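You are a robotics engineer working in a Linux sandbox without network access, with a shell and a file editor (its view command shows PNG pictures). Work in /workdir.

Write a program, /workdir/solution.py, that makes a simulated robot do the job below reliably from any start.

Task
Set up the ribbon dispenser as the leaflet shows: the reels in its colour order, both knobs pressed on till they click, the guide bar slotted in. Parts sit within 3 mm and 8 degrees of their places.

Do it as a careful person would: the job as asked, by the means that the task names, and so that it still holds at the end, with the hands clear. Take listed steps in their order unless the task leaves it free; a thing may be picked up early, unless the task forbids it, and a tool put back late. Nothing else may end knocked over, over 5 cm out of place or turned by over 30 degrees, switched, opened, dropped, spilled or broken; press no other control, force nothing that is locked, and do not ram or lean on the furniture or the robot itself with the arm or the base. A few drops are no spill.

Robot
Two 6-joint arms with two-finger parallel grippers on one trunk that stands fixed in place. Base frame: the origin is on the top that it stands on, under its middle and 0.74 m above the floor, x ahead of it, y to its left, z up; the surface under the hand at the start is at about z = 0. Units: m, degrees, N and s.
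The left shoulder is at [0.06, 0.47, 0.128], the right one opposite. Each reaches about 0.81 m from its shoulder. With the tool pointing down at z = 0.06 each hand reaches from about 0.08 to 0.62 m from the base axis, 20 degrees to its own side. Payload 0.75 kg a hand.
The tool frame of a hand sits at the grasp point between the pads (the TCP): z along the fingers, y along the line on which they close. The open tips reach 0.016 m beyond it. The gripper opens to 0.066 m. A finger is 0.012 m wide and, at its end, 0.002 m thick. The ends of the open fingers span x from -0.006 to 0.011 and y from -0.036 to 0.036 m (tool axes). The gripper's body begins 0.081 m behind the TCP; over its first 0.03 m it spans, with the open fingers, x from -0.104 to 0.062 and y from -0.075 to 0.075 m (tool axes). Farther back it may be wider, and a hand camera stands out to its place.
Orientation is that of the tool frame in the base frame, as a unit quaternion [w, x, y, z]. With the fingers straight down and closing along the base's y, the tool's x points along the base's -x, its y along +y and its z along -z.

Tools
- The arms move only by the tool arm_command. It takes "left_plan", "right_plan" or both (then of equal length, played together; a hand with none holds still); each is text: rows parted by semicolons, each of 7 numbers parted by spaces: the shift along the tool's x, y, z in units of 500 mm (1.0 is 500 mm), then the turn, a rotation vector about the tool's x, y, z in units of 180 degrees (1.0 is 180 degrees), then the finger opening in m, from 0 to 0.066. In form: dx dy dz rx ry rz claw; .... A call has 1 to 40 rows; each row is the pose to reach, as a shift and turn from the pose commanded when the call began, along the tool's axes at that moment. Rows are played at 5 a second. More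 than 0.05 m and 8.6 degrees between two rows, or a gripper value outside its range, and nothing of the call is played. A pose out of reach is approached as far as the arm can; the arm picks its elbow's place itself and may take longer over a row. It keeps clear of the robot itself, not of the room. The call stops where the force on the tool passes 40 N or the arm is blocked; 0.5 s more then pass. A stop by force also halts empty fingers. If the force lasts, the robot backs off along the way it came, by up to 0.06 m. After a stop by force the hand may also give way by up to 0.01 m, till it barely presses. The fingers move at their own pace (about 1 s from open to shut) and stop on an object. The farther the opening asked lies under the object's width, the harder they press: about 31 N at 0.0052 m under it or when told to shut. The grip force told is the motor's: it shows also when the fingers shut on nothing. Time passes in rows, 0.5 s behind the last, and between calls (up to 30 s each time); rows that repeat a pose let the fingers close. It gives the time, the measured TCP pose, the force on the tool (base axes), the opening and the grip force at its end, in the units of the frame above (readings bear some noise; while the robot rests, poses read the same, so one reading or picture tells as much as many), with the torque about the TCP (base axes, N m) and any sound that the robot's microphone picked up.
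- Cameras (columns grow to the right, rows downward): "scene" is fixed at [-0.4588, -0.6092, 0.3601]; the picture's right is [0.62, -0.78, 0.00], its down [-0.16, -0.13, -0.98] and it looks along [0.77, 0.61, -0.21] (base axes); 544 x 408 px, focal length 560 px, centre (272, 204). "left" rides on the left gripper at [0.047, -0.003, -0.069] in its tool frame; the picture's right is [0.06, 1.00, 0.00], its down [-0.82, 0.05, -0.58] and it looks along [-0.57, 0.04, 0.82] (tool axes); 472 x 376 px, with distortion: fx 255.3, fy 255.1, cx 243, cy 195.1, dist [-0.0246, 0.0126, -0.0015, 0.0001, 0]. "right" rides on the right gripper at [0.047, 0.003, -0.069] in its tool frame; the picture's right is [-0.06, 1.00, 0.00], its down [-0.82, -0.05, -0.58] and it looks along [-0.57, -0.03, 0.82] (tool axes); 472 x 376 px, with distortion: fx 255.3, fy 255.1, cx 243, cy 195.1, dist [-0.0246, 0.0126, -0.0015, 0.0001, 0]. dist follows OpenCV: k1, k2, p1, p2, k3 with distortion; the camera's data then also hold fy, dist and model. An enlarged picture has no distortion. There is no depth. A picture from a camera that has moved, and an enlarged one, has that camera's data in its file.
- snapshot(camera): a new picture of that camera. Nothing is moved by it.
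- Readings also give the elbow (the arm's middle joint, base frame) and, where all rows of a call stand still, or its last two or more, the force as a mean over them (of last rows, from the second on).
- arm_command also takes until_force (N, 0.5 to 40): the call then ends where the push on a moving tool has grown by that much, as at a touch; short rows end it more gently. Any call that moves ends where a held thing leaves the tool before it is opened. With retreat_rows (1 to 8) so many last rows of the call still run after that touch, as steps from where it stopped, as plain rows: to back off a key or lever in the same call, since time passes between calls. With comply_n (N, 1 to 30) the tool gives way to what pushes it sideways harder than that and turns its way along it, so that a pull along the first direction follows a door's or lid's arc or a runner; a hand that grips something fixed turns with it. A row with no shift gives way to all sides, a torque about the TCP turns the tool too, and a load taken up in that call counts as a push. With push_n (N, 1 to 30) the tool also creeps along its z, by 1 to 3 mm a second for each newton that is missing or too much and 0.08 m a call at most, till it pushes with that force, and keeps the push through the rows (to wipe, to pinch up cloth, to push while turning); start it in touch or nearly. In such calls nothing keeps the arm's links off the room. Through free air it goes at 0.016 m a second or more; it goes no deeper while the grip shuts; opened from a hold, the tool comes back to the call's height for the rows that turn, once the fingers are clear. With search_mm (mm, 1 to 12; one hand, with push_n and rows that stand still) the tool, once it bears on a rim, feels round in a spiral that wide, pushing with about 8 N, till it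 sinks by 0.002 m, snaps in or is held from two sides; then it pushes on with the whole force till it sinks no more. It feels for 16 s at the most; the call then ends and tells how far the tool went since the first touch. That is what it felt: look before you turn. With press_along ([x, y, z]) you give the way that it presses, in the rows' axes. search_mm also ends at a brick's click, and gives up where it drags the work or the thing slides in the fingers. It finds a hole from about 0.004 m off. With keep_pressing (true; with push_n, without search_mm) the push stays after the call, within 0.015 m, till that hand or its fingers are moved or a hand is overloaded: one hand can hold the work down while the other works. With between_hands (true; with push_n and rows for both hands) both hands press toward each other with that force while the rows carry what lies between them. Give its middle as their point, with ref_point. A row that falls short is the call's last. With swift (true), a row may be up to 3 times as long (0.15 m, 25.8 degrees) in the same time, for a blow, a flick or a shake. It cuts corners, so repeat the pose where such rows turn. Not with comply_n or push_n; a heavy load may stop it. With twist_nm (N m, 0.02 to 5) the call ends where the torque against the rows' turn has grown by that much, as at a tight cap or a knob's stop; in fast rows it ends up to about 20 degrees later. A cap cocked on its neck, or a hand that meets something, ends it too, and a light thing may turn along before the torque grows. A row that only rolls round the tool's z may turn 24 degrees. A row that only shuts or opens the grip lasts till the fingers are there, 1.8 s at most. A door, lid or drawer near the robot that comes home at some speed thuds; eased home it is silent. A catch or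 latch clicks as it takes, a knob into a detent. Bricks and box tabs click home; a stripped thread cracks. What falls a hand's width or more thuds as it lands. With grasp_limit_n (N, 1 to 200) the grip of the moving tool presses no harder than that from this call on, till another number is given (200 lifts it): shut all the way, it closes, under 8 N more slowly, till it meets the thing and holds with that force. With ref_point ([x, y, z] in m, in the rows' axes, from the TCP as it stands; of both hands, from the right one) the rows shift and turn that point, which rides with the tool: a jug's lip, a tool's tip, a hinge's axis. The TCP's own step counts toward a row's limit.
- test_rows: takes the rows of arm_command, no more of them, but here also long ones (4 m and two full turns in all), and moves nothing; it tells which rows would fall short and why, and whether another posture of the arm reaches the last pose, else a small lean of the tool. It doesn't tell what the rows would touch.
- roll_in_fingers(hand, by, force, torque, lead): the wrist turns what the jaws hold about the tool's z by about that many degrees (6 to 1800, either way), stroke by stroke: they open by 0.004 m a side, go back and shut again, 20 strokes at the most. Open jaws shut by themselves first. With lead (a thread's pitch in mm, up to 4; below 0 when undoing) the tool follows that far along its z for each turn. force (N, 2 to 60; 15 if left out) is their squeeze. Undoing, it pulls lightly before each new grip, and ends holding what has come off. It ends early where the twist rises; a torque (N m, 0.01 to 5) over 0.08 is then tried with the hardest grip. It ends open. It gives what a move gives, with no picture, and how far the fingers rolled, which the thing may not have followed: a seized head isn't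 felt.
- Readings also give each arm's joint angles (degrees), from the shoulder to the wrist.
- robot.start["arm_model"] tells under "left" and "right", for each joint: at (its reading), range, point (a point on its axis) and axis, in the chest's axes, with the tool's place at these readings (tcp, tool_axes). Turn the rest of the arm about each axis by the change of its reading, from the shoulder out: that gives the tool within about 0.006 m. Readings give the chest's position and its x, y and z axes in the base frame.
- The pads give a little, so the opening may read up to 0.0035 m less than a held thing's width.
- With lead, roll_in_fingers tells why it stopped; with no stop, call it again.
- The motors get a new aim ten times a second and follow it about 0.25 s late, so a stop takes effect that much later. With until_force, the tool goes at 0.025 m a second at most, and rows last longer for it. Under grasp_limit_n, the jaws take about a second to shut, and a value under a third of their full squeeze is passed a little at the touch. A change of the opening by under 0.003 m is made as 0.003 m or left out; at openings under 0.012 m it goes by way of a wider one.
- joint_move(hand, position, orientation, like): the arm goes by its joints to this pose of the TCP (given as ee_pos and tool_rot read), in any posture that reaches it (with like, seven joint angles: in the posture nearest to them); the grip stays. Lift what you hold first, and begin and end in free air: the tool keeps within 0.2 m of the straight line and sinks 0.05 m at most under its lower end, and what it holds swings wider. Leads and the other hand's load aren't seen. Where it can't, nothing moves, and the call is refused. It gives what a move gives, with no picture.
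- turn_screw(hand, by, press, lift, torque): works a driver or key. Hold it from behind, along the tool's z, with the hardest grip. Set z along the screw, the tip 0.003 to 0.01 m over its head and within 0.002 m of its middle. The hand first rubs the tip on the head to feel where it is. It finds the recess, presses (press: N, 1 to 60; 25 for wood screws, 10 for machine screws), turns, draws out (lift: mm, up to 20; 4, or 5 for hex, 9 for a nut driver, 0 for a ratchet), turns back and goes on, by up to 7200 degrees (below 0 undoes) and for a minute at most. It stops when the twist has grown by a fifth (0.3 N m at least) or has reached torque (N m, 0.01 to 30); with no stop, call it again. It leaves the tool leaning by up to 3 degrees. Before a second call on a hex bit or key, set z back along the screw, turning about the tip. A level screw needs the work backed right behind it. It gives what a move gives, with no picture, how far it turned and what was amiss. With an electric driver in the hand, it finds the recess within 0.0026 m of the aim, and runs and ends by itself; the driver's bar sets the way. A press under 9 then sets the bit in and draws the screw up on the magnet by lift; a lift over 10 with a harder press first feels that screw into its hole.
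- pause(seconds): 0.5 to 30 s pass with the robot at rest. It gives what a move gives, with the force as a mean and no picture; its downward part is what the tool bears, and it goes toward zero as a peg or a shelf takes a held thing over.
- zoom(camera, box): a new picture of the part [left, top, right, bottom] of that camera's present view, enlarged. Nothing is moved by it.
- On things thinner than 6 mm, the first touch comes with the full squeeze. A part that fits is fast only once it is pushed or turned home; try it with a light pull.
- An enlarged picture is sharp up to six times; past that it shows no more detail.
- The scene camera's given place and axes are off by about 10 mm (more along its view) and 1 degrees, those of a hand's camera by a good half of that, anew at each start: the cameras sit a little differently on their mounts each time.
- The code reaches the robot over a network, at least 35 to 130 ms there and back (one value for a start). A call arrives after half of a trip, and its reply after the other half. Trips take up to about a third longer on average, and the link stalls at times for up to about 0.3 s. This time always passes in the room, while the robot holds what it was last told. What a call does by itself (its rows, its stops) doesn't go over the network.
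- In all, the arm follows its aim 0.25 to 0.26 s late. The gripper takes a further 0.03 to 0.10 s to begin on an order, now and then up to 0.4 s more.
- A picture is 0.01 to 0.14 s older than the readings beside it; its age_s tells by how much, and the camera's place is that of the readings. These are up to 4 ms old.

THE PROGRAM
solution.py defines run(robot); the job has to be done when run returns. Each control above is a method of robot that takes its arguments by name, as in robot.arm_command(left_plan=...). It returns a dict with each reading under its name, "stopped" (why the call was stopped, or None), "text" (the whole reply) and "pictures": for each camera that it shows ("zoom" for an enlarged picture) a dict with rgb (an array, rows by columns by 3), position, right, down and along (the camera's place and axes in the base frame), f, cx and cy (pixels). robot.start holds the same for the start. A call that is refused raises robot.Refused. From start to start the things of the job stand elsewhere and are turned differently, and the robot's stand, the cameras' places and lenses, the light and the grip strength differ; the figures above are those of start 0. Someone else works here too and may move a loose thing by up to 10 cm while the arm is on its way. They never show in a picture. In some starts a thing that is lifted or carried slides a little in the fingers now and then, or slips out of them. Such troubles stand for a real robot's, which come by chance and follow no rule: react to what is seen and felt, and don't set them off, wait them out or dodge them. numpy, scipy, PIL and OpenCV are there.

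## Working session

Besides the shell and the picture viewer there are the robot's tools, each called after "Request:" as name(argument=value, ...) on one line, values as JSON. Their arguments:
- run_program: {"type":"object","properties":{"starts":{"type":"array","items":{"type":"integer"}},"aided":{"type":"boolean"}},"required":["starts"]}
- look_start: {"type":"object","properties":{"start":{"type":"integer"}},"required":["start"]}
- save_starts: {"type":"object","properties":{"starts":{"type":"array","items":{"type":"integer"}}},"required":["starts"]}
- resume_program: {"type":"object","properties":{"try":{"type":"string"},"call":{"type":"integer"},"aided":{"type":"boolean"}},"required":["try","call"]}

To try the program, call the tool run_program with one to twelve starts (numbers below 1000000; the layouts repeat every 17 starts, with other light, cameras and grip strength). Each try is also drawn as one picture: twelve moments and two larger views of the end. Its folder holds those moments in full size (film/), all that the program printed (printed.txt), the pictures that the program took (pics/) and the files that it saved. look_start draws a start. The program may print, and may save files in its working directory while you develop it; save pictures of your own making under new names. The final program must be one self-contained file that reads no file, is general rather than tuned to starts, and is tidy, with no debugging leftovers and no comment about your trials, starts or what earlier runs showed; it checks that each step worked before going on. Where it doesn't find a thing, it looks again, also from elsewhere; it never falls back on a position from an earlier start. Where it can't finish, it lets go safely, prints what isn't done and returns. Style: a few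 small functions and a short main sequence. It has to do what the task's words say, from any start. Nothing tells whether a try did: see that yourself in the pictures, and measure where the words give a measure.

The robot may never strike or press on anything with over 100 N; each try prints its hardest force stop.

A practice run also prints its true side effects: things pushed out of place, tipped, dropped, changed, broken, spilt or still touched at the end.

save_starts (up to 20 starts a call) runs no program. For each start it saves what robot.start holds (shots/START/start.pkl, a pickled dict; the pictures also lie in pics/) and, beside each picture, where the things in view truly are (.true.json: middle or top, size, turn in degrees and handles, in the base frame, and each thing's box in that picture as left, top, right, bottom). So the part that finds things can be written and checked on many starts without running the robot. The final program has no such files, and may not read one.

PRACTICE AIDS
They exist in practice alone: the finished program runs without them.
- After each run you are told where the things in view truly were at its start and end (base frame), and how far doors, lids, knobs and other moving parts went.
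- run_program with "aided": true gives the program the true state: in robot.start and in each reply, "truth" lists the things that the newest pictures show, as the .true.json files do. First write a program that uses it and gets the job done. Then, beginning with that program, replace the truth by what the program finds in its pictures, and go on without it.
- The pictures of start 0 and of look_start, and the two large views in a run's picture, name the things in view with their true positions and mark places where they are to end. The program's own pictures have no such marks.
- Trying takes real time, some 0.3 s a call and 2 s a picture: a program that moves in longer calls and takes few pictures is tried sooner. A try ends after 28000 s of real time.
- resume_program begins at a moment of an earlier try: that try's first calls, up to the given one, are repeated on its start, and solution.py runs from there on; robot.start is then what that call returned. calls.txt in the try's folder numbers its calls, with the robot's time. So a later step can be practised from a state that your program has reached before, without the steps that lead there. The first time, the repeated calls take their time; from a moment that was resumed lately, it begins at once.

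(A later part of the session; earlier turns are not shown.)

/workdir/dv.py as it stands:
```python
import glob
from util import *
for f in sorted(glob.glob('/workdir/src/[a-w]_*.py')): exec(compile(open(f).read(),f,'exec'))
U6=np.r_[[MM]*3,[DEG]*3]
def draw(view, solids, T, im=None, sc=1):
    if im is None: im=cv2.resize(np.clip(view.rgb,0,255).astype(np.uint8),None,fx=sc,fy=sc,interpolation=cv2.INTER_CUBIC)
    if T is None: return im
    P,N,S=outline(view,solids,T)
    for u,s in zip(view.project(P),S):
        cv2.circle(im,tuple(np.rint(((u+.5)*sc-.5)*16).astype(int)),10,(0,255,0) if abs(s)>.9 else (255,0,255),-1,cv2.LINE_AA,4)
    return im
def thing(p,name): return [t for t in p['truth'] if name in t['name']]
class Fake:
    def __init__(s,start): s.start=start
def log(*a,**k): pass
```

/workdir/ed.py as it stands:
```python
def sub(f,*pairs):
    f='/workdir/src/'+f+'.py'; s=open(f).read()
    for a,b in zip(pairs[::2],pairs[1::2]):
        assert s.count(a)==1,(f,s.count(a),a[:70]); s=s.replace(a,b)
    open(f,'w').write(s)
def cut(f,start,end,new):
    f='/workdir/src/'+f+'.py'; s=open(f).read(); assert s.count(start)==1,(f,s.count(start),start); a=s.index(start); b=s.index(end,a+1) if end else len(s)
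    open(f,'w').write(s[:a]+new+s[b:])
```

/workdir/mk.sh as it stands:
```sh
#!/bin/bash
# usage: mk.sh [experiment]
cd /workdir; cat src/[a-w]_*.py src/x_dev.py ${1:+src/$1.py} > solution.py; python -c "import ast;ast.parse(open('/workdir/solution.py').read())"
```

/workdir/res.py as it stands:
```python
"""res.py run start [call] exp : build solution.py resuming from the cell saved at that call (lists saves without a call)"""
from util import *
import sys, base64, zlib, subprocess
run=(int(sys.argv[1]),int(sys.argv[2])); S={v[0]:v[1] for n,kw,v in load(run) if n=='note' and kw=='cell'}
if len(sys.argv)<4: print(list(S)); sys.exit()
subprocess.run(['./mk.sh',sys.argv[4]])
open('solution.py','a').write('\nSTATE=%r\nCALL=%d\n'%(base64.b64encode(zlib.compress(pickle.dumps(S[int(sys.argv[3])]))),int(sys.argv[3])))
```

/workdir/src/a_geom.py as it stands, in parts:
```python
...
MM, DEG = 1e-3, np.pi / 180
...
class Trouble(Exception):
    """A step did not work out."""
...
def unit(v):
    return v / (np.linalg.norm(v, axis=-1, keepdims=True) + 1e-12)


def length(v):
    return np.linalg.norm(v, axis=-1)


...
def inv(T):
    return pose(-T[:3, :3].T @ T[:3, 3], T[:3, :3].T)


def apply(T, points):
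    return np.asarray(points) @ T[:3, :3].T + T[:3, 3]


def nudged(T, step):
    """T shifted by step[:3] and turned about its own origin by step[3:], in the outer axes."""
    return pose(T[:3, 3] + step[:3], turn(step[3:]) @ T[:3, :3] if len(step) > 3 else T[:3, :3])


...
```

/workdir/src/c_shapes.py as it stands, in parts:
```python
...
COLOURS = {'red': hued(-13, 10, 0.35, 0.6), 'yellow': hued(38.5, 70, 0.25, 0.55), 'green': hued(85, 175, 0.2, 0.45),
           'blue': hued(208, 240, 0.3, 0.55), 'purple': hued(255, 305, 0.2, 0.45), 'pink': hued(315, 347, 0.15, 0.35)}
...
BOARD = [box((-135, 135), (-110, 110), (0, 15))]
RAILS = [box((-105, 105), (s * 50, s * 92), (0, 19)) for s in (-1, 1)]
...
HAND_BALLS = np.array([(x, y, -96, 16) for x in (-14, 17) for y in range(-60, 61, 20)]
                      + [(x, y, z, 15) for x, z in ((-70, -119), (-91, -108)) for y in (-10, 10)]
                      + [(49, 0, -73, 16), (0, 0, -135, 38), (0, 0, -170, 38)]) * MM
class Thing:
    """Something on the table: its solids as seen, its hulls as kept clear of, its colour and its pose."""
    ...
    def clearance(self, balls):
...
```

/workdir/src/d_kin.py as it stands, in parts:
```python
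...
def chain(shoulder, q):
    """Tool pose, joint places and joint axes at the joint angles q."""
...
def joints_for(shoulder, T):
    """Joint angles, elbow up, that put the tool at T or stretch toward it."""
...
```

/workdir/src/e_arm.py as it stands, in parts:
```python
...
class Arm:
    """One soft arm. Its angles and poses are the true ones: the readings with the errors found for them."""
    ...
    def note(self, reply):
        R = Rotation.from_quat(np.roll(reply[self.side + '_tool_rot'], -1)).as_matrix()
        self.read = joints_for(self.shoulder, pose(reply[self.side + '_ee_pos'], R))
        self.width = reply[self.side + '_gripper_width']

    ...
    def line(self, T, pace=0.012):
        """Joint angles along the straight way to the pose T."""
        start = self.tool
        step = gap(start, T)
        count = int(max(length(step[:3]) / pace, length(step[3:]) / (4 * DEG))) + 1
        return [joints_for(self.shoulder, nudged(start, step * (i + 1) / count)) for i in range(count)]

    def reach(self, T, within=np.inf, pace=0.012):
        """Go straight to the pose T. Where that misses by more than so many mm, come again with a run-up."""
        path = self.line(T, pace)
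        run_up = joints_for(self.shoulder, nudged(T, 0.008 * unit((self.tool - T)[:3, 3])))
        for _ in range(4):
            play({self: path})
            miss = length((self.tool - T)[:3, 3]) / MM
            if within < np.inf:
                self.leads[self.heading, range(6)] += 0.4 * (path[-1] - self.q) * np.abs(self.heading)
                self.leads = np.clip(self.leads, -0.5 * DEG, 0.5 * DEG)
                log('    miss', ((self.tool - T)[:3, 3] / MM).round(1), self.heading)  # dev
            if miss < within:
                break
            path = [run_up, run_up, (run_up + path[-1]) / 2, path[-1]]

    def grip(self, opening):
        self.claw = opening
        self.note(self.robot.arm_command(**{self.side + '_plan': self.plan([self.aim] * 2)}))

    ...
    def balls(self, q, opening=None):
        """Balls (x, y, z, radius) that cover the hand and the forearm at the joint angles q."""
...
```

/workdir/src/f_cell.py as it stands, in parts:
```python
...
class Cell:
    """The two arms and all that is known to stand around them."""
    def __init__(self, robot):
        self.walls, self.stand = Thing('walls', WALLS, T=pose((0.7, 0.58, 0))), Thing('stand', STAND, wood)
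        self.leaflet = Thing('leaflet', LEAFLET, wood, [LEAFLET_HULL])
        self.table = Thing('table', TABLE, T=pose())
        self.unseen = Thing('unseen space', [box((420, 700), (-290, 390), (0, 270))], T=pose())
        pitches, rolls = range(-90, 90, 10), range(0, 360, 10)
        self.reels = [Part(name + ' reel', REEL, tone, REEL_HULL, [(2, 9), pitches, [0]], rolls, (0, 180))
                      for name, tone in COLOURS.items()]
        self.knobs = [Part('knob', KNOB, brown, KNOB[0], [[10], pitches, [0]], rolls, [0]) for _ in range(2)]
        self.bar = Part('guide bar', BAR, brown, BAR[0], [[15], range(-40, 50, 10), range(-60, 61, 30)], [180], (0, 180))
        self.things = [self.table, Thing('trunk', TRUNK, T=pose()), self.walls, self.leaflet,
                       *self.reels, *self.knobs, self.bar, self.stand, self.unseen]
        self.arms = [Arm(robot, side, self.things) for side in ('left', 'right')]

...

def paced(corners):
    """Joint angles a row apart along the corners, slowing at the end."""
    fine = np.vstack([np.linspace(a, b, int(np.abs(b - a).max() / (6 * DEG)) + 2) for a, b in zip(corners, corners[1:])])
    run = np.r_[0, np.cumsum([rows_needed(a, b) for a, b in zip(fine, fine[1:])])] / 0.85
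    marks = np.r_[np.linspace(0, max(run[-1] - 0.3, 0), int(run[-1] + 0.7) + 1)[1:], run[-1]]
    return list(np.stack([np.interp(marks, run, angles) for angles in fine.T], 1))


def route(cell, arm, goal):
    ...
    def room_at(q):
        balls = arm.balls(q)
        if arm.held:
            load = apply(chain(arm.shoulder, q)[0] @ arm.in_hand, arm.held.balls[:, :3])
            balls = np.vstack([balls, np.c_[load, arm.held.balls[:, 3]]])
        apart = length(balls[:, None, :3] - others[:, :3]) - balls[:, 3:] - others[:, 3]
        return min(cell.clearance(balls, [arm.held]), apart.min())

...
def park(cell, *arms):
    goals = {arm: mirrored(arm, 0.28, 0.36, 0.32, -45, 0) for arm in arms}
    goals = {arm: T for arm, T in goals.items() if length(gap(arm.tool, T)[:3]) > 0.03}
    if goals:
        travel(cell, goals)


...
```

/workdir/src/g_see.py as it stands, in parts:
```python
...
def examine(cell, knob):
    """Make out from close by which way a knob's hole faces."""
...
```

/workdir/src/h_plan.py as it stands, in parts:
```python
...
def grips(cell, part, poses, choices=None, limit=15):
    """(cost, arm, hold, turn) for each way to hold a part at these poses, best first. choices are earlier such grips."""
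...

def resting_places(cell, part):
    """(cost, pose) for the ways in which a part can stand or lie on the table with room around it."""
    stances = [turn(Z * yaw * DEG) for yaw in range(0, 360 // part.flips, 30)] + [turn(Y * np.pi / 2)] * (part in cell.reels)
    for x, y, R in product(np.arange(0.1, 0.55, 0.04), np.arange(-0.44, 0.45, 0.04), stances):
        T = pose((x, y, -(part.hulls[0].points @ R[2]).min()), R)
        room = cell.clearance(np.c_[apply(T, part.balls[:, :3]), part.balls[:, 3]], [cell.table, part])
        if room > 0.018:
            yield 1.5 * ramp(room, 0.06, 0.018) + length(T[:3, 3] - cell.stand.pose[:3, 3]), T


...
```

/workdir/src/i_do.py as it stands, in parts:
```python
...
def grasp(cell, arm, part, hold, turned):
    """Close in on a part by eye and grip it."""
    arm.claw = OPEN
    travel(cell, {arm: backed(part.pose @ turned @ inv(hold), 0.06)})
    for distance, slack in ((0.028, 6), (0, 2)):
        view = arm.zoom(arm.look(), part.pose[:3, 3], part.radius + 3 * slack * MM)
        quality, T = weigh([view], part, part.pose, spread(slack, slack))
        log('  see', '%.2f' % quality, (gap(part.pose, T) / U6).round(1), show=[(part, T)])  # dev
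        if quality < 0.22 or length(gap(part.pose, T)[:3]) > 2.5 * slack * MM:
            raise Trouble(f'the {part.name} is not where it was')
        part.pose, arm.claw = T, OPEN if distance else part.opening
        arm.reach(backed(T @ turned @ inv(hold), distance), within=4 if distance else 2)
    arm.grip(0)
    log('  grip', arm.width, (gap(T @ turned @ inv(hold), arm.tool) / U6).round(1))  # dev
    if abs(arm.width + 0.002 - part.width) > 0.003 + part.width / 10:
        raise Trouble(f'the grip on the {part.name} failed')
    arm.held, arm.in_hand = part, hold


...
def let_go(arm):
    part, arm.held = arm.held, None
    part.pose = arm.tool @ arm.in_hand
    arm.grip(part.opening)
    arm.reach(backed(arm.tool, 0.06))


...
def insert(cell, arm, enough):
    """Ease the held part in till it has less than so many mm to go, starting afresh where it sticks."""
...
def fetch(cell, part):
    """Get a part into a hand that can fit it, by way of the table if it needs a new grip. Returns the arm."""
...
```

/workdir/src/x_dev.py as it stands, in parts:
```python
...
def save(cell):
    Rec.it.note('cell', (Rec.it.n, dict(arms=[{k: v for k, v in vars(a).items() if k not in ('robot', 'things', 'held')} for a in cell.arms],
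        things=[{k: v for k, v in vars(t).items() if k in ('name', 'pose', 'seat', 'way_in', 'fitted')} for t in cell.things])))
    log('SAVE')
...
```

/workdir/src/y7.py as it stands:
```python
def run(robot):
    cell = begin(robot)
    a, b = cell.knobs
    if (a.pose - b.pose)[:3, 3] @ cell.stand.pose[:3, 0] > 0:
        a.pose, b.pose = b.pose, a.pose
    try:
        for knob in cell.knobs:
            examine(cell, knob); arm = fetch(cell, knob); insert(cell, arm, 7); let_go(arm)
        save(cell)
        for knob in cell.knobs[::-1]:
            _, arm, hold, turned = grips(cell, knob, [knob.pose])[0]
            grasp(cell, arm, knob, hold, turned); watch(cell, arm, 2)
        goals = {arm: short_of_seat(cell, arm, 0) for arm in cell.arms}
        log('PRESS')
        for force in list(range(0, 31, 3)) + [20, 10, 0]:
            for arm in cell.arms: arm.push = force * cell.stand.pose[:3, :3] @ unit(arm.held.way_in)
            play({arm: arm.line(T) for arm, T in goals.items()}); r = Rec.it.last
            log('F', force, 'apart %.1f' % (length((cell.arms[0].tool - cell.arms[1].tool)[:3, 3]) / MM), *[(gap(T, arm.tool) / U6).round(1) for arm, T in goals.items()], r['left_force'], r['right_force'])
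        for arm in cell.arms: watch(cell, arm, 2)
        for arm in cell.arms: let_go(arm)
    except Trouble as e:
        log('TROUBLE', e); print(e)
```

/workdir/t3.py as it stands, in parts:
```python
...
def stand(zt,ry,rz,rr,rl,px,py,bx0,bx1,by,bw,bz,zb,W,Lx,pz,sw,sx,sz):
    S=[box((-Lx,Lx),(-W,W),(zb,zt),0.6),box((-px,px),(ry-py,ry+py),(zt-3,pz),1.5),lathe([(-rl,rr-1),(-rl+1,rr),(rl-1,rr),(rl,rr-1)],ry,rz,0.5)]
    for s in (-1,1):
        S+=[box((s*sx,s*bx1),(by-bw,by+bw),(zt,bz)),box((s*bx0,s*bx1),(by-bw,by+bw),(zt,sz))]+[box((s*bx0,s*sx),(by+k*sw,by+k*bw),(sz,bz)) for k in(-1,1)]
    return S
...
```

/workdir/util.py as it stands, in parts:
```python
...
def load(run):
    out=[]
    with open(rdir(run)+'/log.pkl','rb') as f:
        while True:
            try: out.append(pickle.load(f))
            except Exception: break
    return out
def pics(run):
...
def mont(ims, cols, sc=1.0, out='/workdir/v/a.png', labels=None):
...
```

View /workdir/runs/014_start5/film.png

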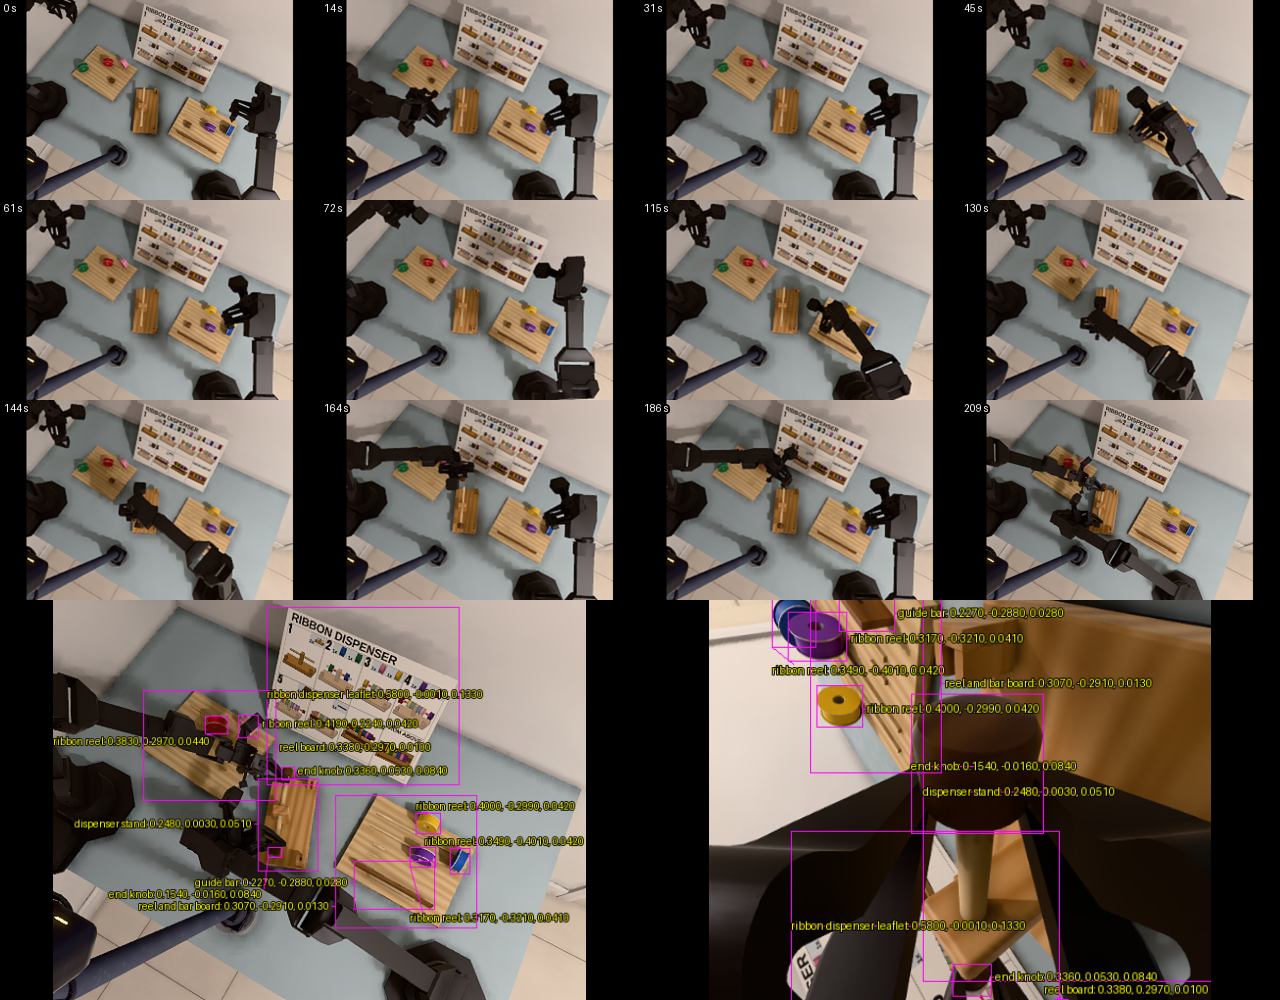

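```bash
cd /workdir && cat > t32.py <<'EOF'
from t27 import *
def cell_of(run,which=-1):
    L=load(run); d=[v[1] for n,kw,v in L if n=='note' and kw=='cell'][which]
    def init(self, robot, side, things): vars(self).update(d['arms'][side == 'right'], robot=robot, things=things, held=None)
    Arm.__init__=init; cell=Cell(None)
    cell.things += [Thing('board', BOARD, wood, BOARD + RAILS) for t in d['things'] if t['name'] == 'board']
    for t, v in zip(cell.things, d['things']): vars(t).update(v)
    cell.reels.sort(key=lambda reel: abs(reel.seat[0, 3]))
    return cell
if __name__=='__main__':
  for s in (0,12,5):
    c=cell_of((14,s)); R=[r for n,kw,r in load((14,s)) if n=='arm_command']
    for r in R[-9:]:
        for a in c.arms: a.note(r)
        A,B=[a.balls(a.read) for a in c.arms]; D=length(A[:,None,:3]-B[:,:3])-A[:,3:]-B[:,3]; i,j=np.unravel_index(D.argmin(),D.shape)
        print(s,round(D.min()/MM),(apply(inv(chain(c.arms[0].shoulder,c.arms[0].read)[0]),A[i,:3])/MM).round(),(apply(inv(chain(c.arms[1].shoulder,c.arms[1].read)[0]),B[j,:3])/MM).round(),[(inv(c.stand.pose)@a.tool)[:3,2].round(2) for a in c.arms],r['left_force'],r['right_force'])
    print(R[-2]['text'][:300].split('\n')[0])
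EOF
python t32.py
```

```text
0 11 [ -91.   10. -108.] [ -91.  -10. -108.] [array([ 0.03,  0.02, -1.  ]), array([-0.19,  0.  , -0.98])] [1.7, -2.9, 17.1] [0.8, -1.2, 5.3]
0 11 [ -91.   10. -108.] [ -91.  -10. -108.] [array([ 0.03,  0.02, -1.  ]), array([-0.19,  0.  , -0.98])] [0.4, -2.2, 18.9] [-0.1, 0.5, 6.2]
0 11 [ -91.   10. -108.] [ -91.  -10. -108.] [array([ 0.02,  0.02, -1.  ]), array([-0.19,  0.  , -0.98])] [-0.3, -0.1, 20.8] [-0.6, 0.0, 4.7]
0 11 [ -91.   10. -108.] [ -91.  -10. -108.] [array([ 0.02,  0.02, -1.  ]), array([-0.19,  0.  , -0.98])] [1.5, -1.1, 22.1] [-0.9, 0.8, 5.1]
0 11 [ -91.   10. -108.] [ -91.  -10. -108.] [array([ 0.06,  0.03, -1.  ]), array([-0.16, -0.01, -0.99])] [0.4, -0.7, 25.1] [3.6, 5.0, 0.2]
0 11 [ -91.   10. -108.] [ -91.  -10. -108.] [array([ 0.05,  0.03, -1.  ]), array([-0.16, -0.01, -0.99])] [0.9, 0.7, 27.0] [2.0, 2.8, -0.9]
0 11 [ -91.   10. -108.] [ -91.  -10. -108.] [array([ 0.05,  0.03, -1.  ]), array([-0.16, -0.01, -0.99])] [-2.0, 0.9, 24.3] [1.5, 3.2, 0.3]
0 11 [ -91.   10. -108.] [ -91.  -10. -108.] [array([ 0.05,  0.03, -1.  ]), array([-0.16, -0.01, -0.99])] [0.8, -3.0, 25.5] [2.3, 3.7, -1.3]
0 11 [ -91.   10. -108.] [ -91.  -10. -108.] [array([ 0.05,  0.03, -1.  ]), array([-0.15, -0.01, -0.99])] [0.3, -1.1, 25.5] [1.8, 3.2, 0.5]
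time_s: 188.2
12 358 [   0.    0. -200.] [ -91.   10. -108.] [array([ 0.03,  0.  , -1.  ]), array([-0.01, -0.  , -1.  ])] [0.6, -1.0, 3.3] [1.7, 0.5, 0.7]
12 359 [   0.    0. -200.] [ -91.   10. -108.] [array([ 0.03,  0.  , -1.  ]), array([-0.01, -0.  , -1.  ])] [0.1, 2.6, 1.7] [1.8, 0.4, 0.2]
12 41 [ -70.  -10. -119.] [ -91.  -10. -108.] [array([ 0.03,  0.  , -1.  ]), array([ 0.05, -0.  , -1.  ])] [-0.4, 2.0, 2.8] [-1.3, -10.3, -2.7]
12 11 [ -70.  -10. -119.] [ -91.  -10. -108.] [array([ 0.03,  0.  , -1.  ]), array([ 0.02, -0.  , -1.  ])] [0.1, 3.2, 2.7] [-2.2, -3.7, 5.7]
12 11 [ -70.  -10. -119.] [ -91.  -10. -108.] [array([ 0.04,  0.01, -1.  ]), array([ 0.07,  0.02, -1.  ])] [2.7, 0.3, 0.0] [-1.0, -5.2, 20.7]
12 11 [ -70.  -10. -119.] [ -91.  -10. -108.] [array([ 0.05,  0.01, -1.  ]), array([ 0.07,  0.02, -1.  ])] [2.2, 1.5, 0.5] [-2.4, -1.6, 23.8]
12 11 [ -70.  -10. -119.] [ -91.  -10. -108.] [array([ 0.05,  0.01, -1.  ]), array([ 0.07,  0.02, -1.  ])] [2.2, 1.4, 0.5] [-2.3, -3.7, 23.3]
12 12 [ -70.  -10. -119.] [ -91.  -10. -108.] [array([ 0.05,  0.01, -1.  ]), array([ 0.07,  0.02, -1.  ])] [2.0, 1.7, -0.5] [-2.2, -4.1, 22.3]
12 11 [ -70.  -10. -119.] [ -91.  -10. -108.] [array([ 0.05,  0.01, -1.  ]), array([ 0.07,  0.02, -1.  ])] [2.8, 1.8, 0.1] [-2.3, -2.1, 22.6]
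time_s: 184.6
5 331 [ 17. -60. -96.] [ -91.   10. -108.] [array([-0.02, -0.17, -0.98]), array([-0.01, -0.  , -1.  ])] [-0.3, -1.8, 2.2] [1.0, 0.8, 1.1]
5 342 [   0.    0. -200.] [ -91.   10. -108.] [array([-0.01, -0.17, -0.99]), array([-0.01, -0.  , -1.  ])] [1.7, -1.5, 4.2] [0.6, 0.1, -0.1]
5 341 [   0.   -0. -200.] [ -91.   10. -108.] [array([-0.02, -0.17, -0.99]), array([-0.01, -0.  , -1.  ])] [0.1, 0.4, 2.5] [0.8, 1.1, 0.4]
5 341 [   0.    0. -200.] [ -91.   10. -108.] [array([-0.02, -0.17, -0.98]), array([-0.01, -0.  , -1.  ])] [1.8, -2.9, 3.0] [0.2, 0.7, 1.5]
5 47 [  -0.    0. -200.] [ -91.   10. -108.] [array([-0.02, -0.18, -0.98]), array([-0.  , -0.01, -1.  ])] [1.4, -2.2, 4.4] [-1.8, -11.3, -2.8]
5 58 [   0.    0. -135.] [ -91.   10. -108.] [array([-0.02, -0.18, -0.98]), array([ 0.07, -0.01, -1.  ])] [1.0, -2.1, 3.8] [2.7, 12.9, -0.3]
5 38 [ 49.   0. -73.] [ -91.   10. -108.] [array([-0.02, -0.18, -0.98]), array([ 0.02, -0.02, -1.  ])] [1.2, -1.4, 3.9] [-0.9, 0.9, 3.7]
5 37 [ 49.   0. -73.] [ -91.   10. -108.] [array([-0.02, -0.18, -0.98]), array([ 0.01, -0.02, -1.  ])] [1.1, -1.7, 3.1] [0.7, 5.2, 6.0]
5 40 [ 17. -60. -96.] [ -91.  -10. -108.] [array([-0.16, -0.87, -0.46]), array([ 0.12, -0.8 , -0.59])] [-2.0, 1.6, -0.9] [4.6, 17.2, -0.7]
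time_s: 203.8
```

```bash
cd /workdir && cat > /tmp/e.py <<'EOF'
from ed import *
sub('c_shapes',"[(x, y, z, 15) for x, z in ((-70, -119), (-91, -108))","[(x, y, z, 20) for x, z in ((-65, -119), (-90, -110))")
sub('f_cell',"range(-60, 61, 30)], [180], (0, 180))","range(-60, 61, 30)], (0, 180), (0, 180))")
sub('e_arm',"""            if within < np.inf:
""","""            if miss > within + 8:
                raise Trouble(f'something is in the way of the {self.side} hand')
            if within < np.inf:
""")
sub('i_do',"    arm.held, arm.in_hand = part, hold\n","    arm.held, arm.in_hand = part, hold @ inv(turned)\n")
sub('f_cell',"""        apart = length(balls[:, None, :3] - others[:, :3]) - balls[:, 3:] - others[:, 3]
        return min(cell.clearance(balls, [arm.held]), apart.min())""","""        return min(cell.clearance(balls, [arm.held]), apart(balls, others))""",
"def paced(corners):","""def apart(balls, others):
    return (length(balls[:, None, :3] - others[:, :3]) - balls[:, 3:] - others[:, 3]).min()


def paced(corners):""")
sub('h_plan',"def resting_places(",'''def paired_grips(cell):
    """A grip on each knob on the rod, one for each hand, with room between the hands."""
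    def covered(knob, grip):
        _, arm, hold, turned = grip
        return arm.balls(joints_for(arm.shoulder, knob.pose @ turned @ inv(hold)))

    pairs = product(*(grips(cell, knob, [knob.pose]) for knob in cell.knobs))
    for pair in sorted(pairs, key=lambda pair: pair[0][0] + pair[1][0]):
        if pair[0][1] is not pair[1][1] and apart(*map(covered, cell.knobs, pair)) > 0.06:
            return [grip[1:] for grip in pair]
    raise Trouble('the two knobs cannot be held at once')


def resting_places(''')
sub('y7',"""        for knob in cell.knobs:
            examine(cell, knob); arm = fetch(cell, knob); insert(cell, arm, 7); let_go(arm)
        save(cell)
        for knob in cell.knobs[::-1]:
            _, arm, hold, turned = grips(cell, knob, [knob.pose])[0]
""","""        for knob in cell.knobs * ('STATE' not in globals()):
            examine(cell, knob); arm = fetch(cell, knob); insert(cell, arm, 7); let_go(arm)
        save(cell)
        for knob in cell.knobs: knob.pose = cell.stand.pose @ nudged(knob.seat, -5 * MM * unit(knob.way_in))
        park(cell, *cell.arms)
        for knob, (arm, hold, turned) in zip(cell.knobs, paired_grips(cell)):
""")
EOF
python /tmp/e.py; python res.py 14 0 124 y7
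```

```text
(no output)
```

Request:
resume_program(try="014_start0", call=124, aided=true)

```text
start 0: the program ran to its end; ended at 207 s after 44 calls; force stops 0; side effects: none; picture: runs/015_start0/film.png
truly, at the start (base frame, m): dispenser stand middle [0.293, 0.051, 0.051], turned -88.0 degrees; ribbon reel middle [0.375, 0.477, 0.042], turned 132.0 degrees; ribbon reel middle [0.377, -0.143, 0.042], turned -49.0 degrees; ribbon reel middle [0.237, 0.474, 0.042], turned -138.0 degrees; ribbon reel middle [0.3, -0.414, 0.011], turned 129.0 degrees; ribbon reel middle [0.329, 0.387, 0.043], turned -107.0 degrees; ribbon reel middle [0.358, -0.264, 0.042], turned 176.0 degrees; guide bar middle [0.184, -0.219, 0.028], turned -95.0 degrees; end knob middle [0.257, 0.294, 0.029], turned -2.0 degrees; end knob middle [0.245, -0.154, 0.029], turned 175.0 degrees; ribbon dispenser leaflet middle [0.519, 0.061, 0.133], turned -91.0 degrees; reel and bar board middle [0.263, -0.226, 0.013], turned -95.0 degrees; reel board middle [0.284, 0.363, 0.01], turned -93.0 degrees
truly, at the end (base frame, m): dispenser stand middle [0.295, 0.049, 0.051], turned -88.0 degrees; ribbon reel middle [0.374, 0.476, 0.042], turned 132.0 degrees; ribbon reel middle [0.365, -0.153, 0.042], turned -49.0 degrees; ribbon reel middle [0.228, 0.485, 0.042], turned -138.0 degrees; ribbon reel middle [0.329, 0.387, 0.043], turned -107.0 degrees; ribbon reel middle [0.357, -0.278, 0.042], turned 176.0 degrees; guide bar middle [0.184, -0.219, 0.028], turned -95.0 degrees; end knob middle [0.307, 0.144, 0.084], turned -180.0 degrees; end knob middle [0.313, -0.045, 0.084], turned 2.0 degrees; ribbon dispenser leaflet middle [0.519, 0.061, 0.133], turned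 -91.0 degrees; reel and bar board middle [0.263, -0.226, 0.013], turned -95.0 degrees; reel board middle [0.284, 0.363, 0.01], turned -93.0 degrees
```

```bash
cd /workdir && cut -c1-190 runs/015_start0/log.txt; python res.py 14 5 134 y7
```

```text
 164s c0 p-1 SAVE
 173s c5 p1   see 0.67 [-0.2  0.  -1.8  0.1  0.   0. ]
 175s c6 p1     miss [-0.3 -1.1 -0.4] [-1  1  1 -1 -1  1]
 175s c8 p3   see 0.65 [0.2 0.3 0.6 0.  0.  0. ]
 177s c9 p3     miss [0.2 0.2 0.1] [ 0  1  1 -1 -1  1]
 178s c10 p3   grip 0.0269 [ 0.2  0.3 -0.5  0.2  0.  -0.2]
 178s c12 p5   hold 0.92 [ 0.  0.  0.  0. -0. -0.]
 178s c12 p5   stand 0.66 [ 0.4 -0.2 -1.3  0.4  0.   0.3]
 178s c12 p5   off [6.4 1.1 0.4]
 181s c15 p7   see 0.53 [ 0.1 -1.  -1.5  1.2  0.1 -0.7]
 183s c16 p7     miss [ 1.  -0.  -1.2] [-1  1  1  1 -1  1]
 183s c18 p9   see 0.50 [-0.1 -0.2  0.7  0.  -0.   0.4]
 184s c19 p9     miss [ 0.2  0.1 -1.5] [ 0  1  1  0 -1 -1]
 186s c20 p9   grip 0.0269 [ 0.5 -0.8 -4.2 -0.2  0.2  0.4]
 186s c22 p11   hold 0.76 [-1.  -0.  -4.5 -0.   0.3 -0.1]
 186s c22 p11   stand 0.59 [-0.6  0.1  1.2 -0.3 -0.1 -0.2]
 186s c22 p11   off [6.8 0.4 0.7]
 186s c22 p11 PRESS
 187s c23 p11 F 0 apart 194.9 [ 0.5  4.5 -1.6  0.8  0.2  0.7] [ 0.5 -5.   0.  -0.6  0.4 -0.2] [-8.2, 12.4, -1.3] [-8.7, -18.1, 0.3]
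 188s c24 p11 F 3 apart 194.6 [ 0.9  4.4 -1.3  0.9  0.1 -0. ] [ 1.6 -4.8  0.  -0.9  0.1 -0.2] [-2.4, 8.8, -1.3] [-5.3, -15.7, 1.6]
 189s c25 p11 F 6 apart 194.4 [ 1.   4.3 -1.4  0.9  0.1 -0. ] [ 1.8 -4.7 -0.1 -0.9  0.1 -0.2] [-0.7, 8.8, -4.9] [-7.2, -18.8, 0.7]
 190s c26 p11 F 9 apart 194.2 [ 1.1  4.2 -1.2  0.9 -0.  -0. ] [ 2.  -4.6 -0.1 -0.8  0.1 -0.3] [2.6, 8.2, -3.8] [-7.6, -25.4, -0.1]
 191s c27 p11 F 12 apart 194.1 [ 1.3  4.2 -1.1  0.9 -0.  -0. ] [ 2.2 -4.4 -0.1 -0.8  0.1 -0.3] [-4.0, 15.9, -4.0] [-1.0, -13.4, 4.8]
 192s c28 p11   SOUND heard: snap, snap
 192s c28 p11 F 15 apart 192.3 [ 1.5  3.2 -0.8  0.7 -0.2 -0.3] [ 1.8 -3.7  0.  -0.7 -0.  -0.2] [-1.9, 13.8, -1.7] [0.6, -14.1, 0.6]
 193s c29 p11 F 18 apart 192.0 [ 1.4  3.  -0.9  0.6 -0.   0.4] [ 1.7 -3.6  0.  -0.7 -0.  -0.2] [4.0, 9.9, 0.3] [0.2, -14.8, 1.8]
 194s c30 p11 F 21 apart 191.7 [ 1.4  3.  -0.8  0.6 -0.1 -0.3] [ 1.7 -3.3 -0.3 -0.6  0.  -0.1] [-6.5, 21.2, -5.2] [-4.1, -25.1, 1.7]
 195s c31 p11 F 24 apart 191.3 [ 1.3  2.8 -0.8  0.6 -0.1  0. ] [ 1.5 -3.1 -0.6 -0.7 -0.  -0.2] [3.1, 14.0, -0.4] [0.4, -16.3, -1.7]
 196s c32 p11 F 27 apart 191.2 [ 1.2  2.8 -0.8  0.7 -0.1  0.1] [ 1.3 -3.  -0.5 -0.7 -0.  -0.1] [7.5, 11.5, -2.3] [1.7, -18.9, -2.3]
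 197s c33 p11 F 30 apart 189.1 [ 0.9  2.3 -0.7  0.6 -0.3 -0.5] [-0.7 -1.4 -0.4 -0.6  0.1 -0.1] [2.6, 14.9, -0.4] [4.5, -14.6, -2.5]
 198s c34 p11 F 20 apart 189.1 [-0.4  2.  -0.8  0.4  0.1  0.1] [-1.2 -1.7 -0.9 -0.6 -0.1  0.2] [4.8, 9.6, -0.3] [8.6, 1.5, 0.4]
 199s c35 p11 F 10 apart 189.1 [ 0.9  3.  -0.6  0.4  0.1 -0.1] [-0.  -0.8 -0.8 -0.4 -0.2  0.1] [-5.1, 14.6, -5.3] [-7.6, -20.9, -3.6]
 200s c36 p11 F 0 apart 189.2 [ 0.9  2.4 -0.4  0.4 -0.1  0.2] [ 0.8 -1.4 -1.  -0.3  0.   0.2] [-3.9, 7.5, -3.8] [1.9, 5.5, -4.1]
 200s c38 p13   hold 0.89 [ 0.  0. -0.  0. -0. -0.]
 200s c38 p13   stand 0.68 [ 1.2 -0.3 -0.7  0.6  0.1  0.1]
 200s c38 p13   off [3.6 0.6 0.2]
 200s c40 p15   hold 0.78 [ 2.8 -0.1 -1.4  0.  -0.6  0.1]
 200s c40 p15   stand 0.61 [-0.2  0.1  1.2 -0.3 -0.2 -0.2]
 200s c40 p15   off [3.8 0.1 0.3]
```

```bash
cd /workdir && cat > t33.py <<'EOF'
from sc import *
ims=[]
for s in (1,2,3,10):
    P=pics((9,s)); z=[p for p in P if p['zoom']][0]; ims.append(z['rgb'])
mont(ims,2,1.6)
EOF
python t33.py
```

```text
(no output)
```

View /workdir/v/a.png

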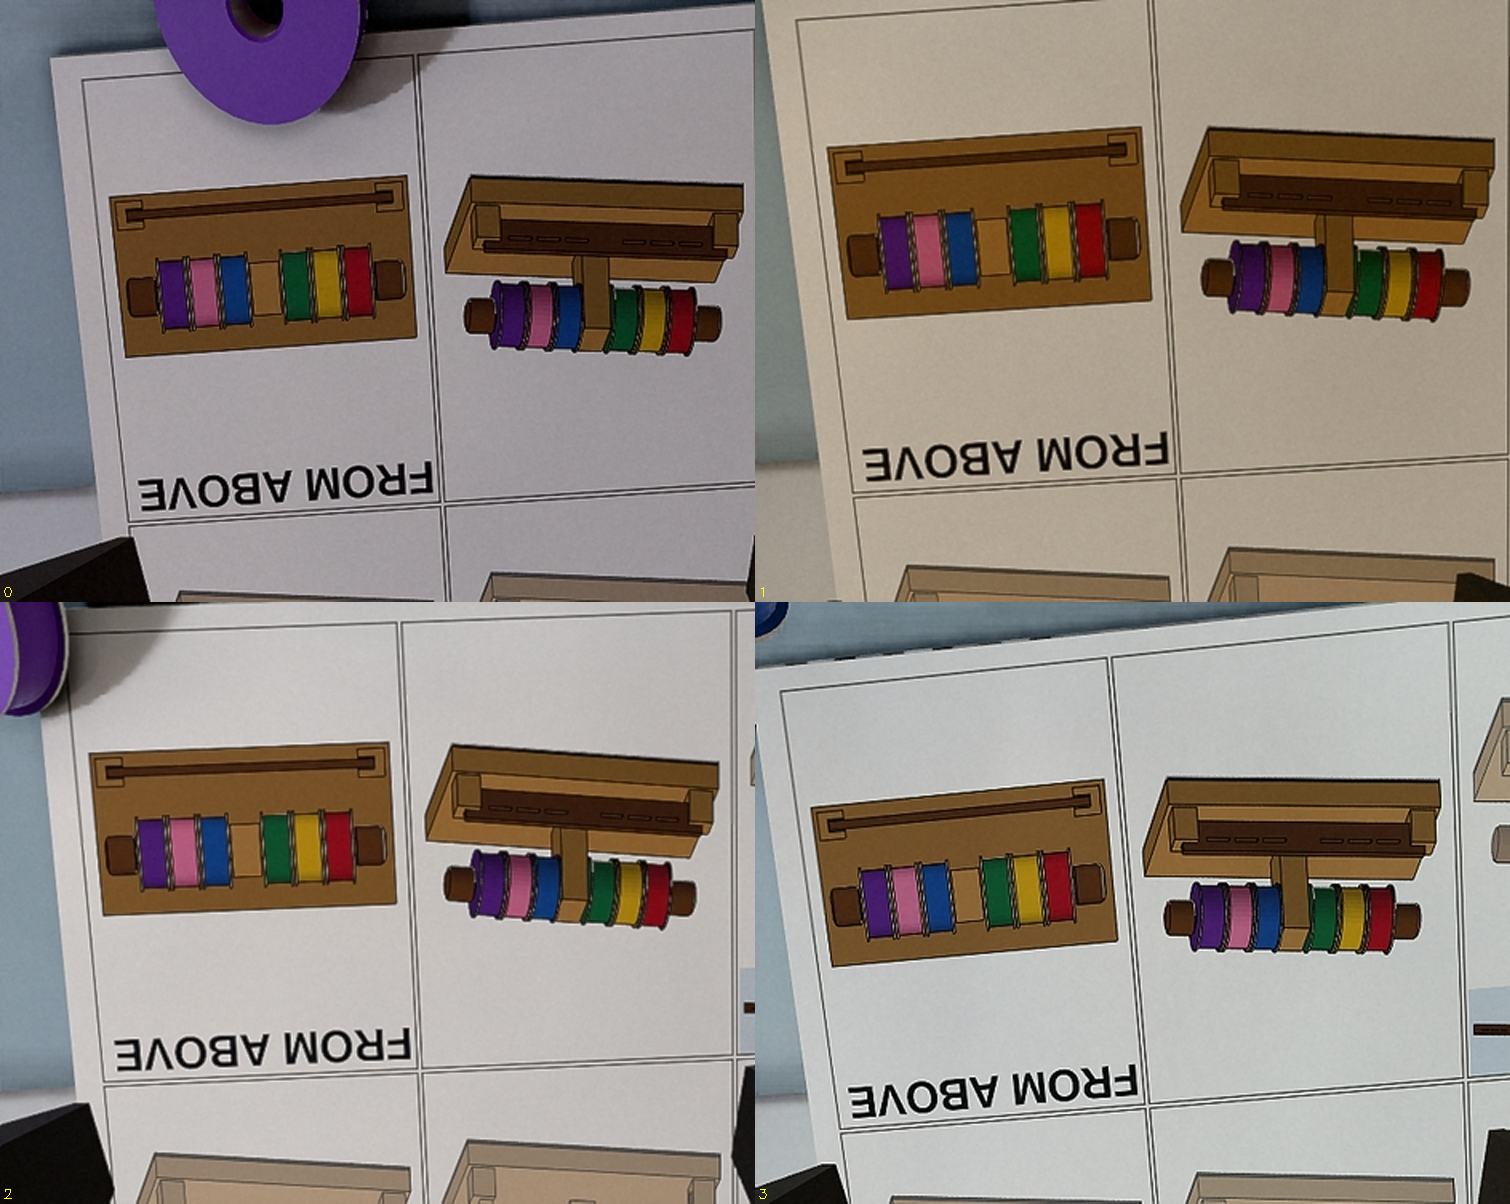

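```bash
cd /workdir && cat > t33.py <<'EOF'
from sc import *
ims=[]
for s in (1,2,3,10,11,13,14):
    P=pics((9,s)); z=[p for p in P if p['zoom']][0]; im=z['rgb']; hsv=cv2.cvtColor(im,cv2.COLOR_RGB2HSV)
    m=((hsv[...,1]>140)|(hsv[...,2]<70)).astype(np.uint8); m=cv2.morphologyEx(m,cv2.MORPH_OPEN,np.ones((3,3)))
    C,_=cv2.findContours(m,cv2.RETR_EXTERNAL,cv2.CHAIN_APPROX_NONE); Q=[(cv2.approxPolyDP(c,5,True),c) for c in C if cv2.contourArea(c)>9000]; Q=[q for q in Q if len(q[0])==4]
    if not Q: continue
    q,c=Q[0][0][:,0].astype(float),Q[0][1][:,0].astype(float); d=q-q.mean(0); q=q[np.argsort(np.arctan2(d[:,1],d[:,0]))]
    Ls=[]
    for a,b in zip(q,np.roll(q,-1,0)):
        u=unit(b-a); n=np.array([-u[1],u[0]]); pts=c[(abs((c-a)@n)<3)&((c-a)@u>6)&((c-b)@u<-6)]; vx,vy,x,y=cv2.fitLine(pts.astype(np.float32),cv2.DIST_HUBER,0,.01,.01)[:,0]; Ls.append(np.cross([x,y,1],[x+vx,y+vy,1]))
    q=np.array([np.cross(Ls[i-1],Ls[i]) for i in range(4)]); q=q[:,:2]/q[:,2:]
    H=cv2.getPerspectiveTransform(q.astype(np.float32),np.float32([[112,58],[-112,58],[-112,-58],[112,-58]])*7+np.float32([840,440]))
    ims.append(cv2.warpPerspective(im,H,(1680,880),flags=cv2.INTER_CUBIC).astype(float))
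M=np.clip(np.mean(ims,0)*1.5,0,255).astype(np.uint8); print(len(ims))
for n,t in COLOURS.items():
    w=t(M[230:440].astype(np.float32)*np.float32([.95,1,1.05])).mean(0); k=np.nonzero(w>.8*w.max())[0]; print(n,(k[[0,-1]]-840)/7,(k.mean()-840)/7)
for x in range(-110,111,10):
    cv2.line(M,(840+7*x,560),(840+7*x,580),(255,255,255)); cv2.putText(M,str(x),(825+7*x,600),0,.5,(255,255,255)); cv2.line(M,(840+7*x,330),(840+7*x,340),(255,255,255))
mont([M],1)
EOF
python t33.py
```

```text
4
red [-80.5714 -61.8571] -71.21428571428571
yellow [-57.5714 -37.2857] -47.42857142857143
green [-32.5714 -14.7143] -23.642857142857142
blue [14.7143 32.5714] 23.642857142857142
purple [62.1429 80.2857] 71.21428571428571
pink [38.5714 56.2857] 47.42857142857143
```

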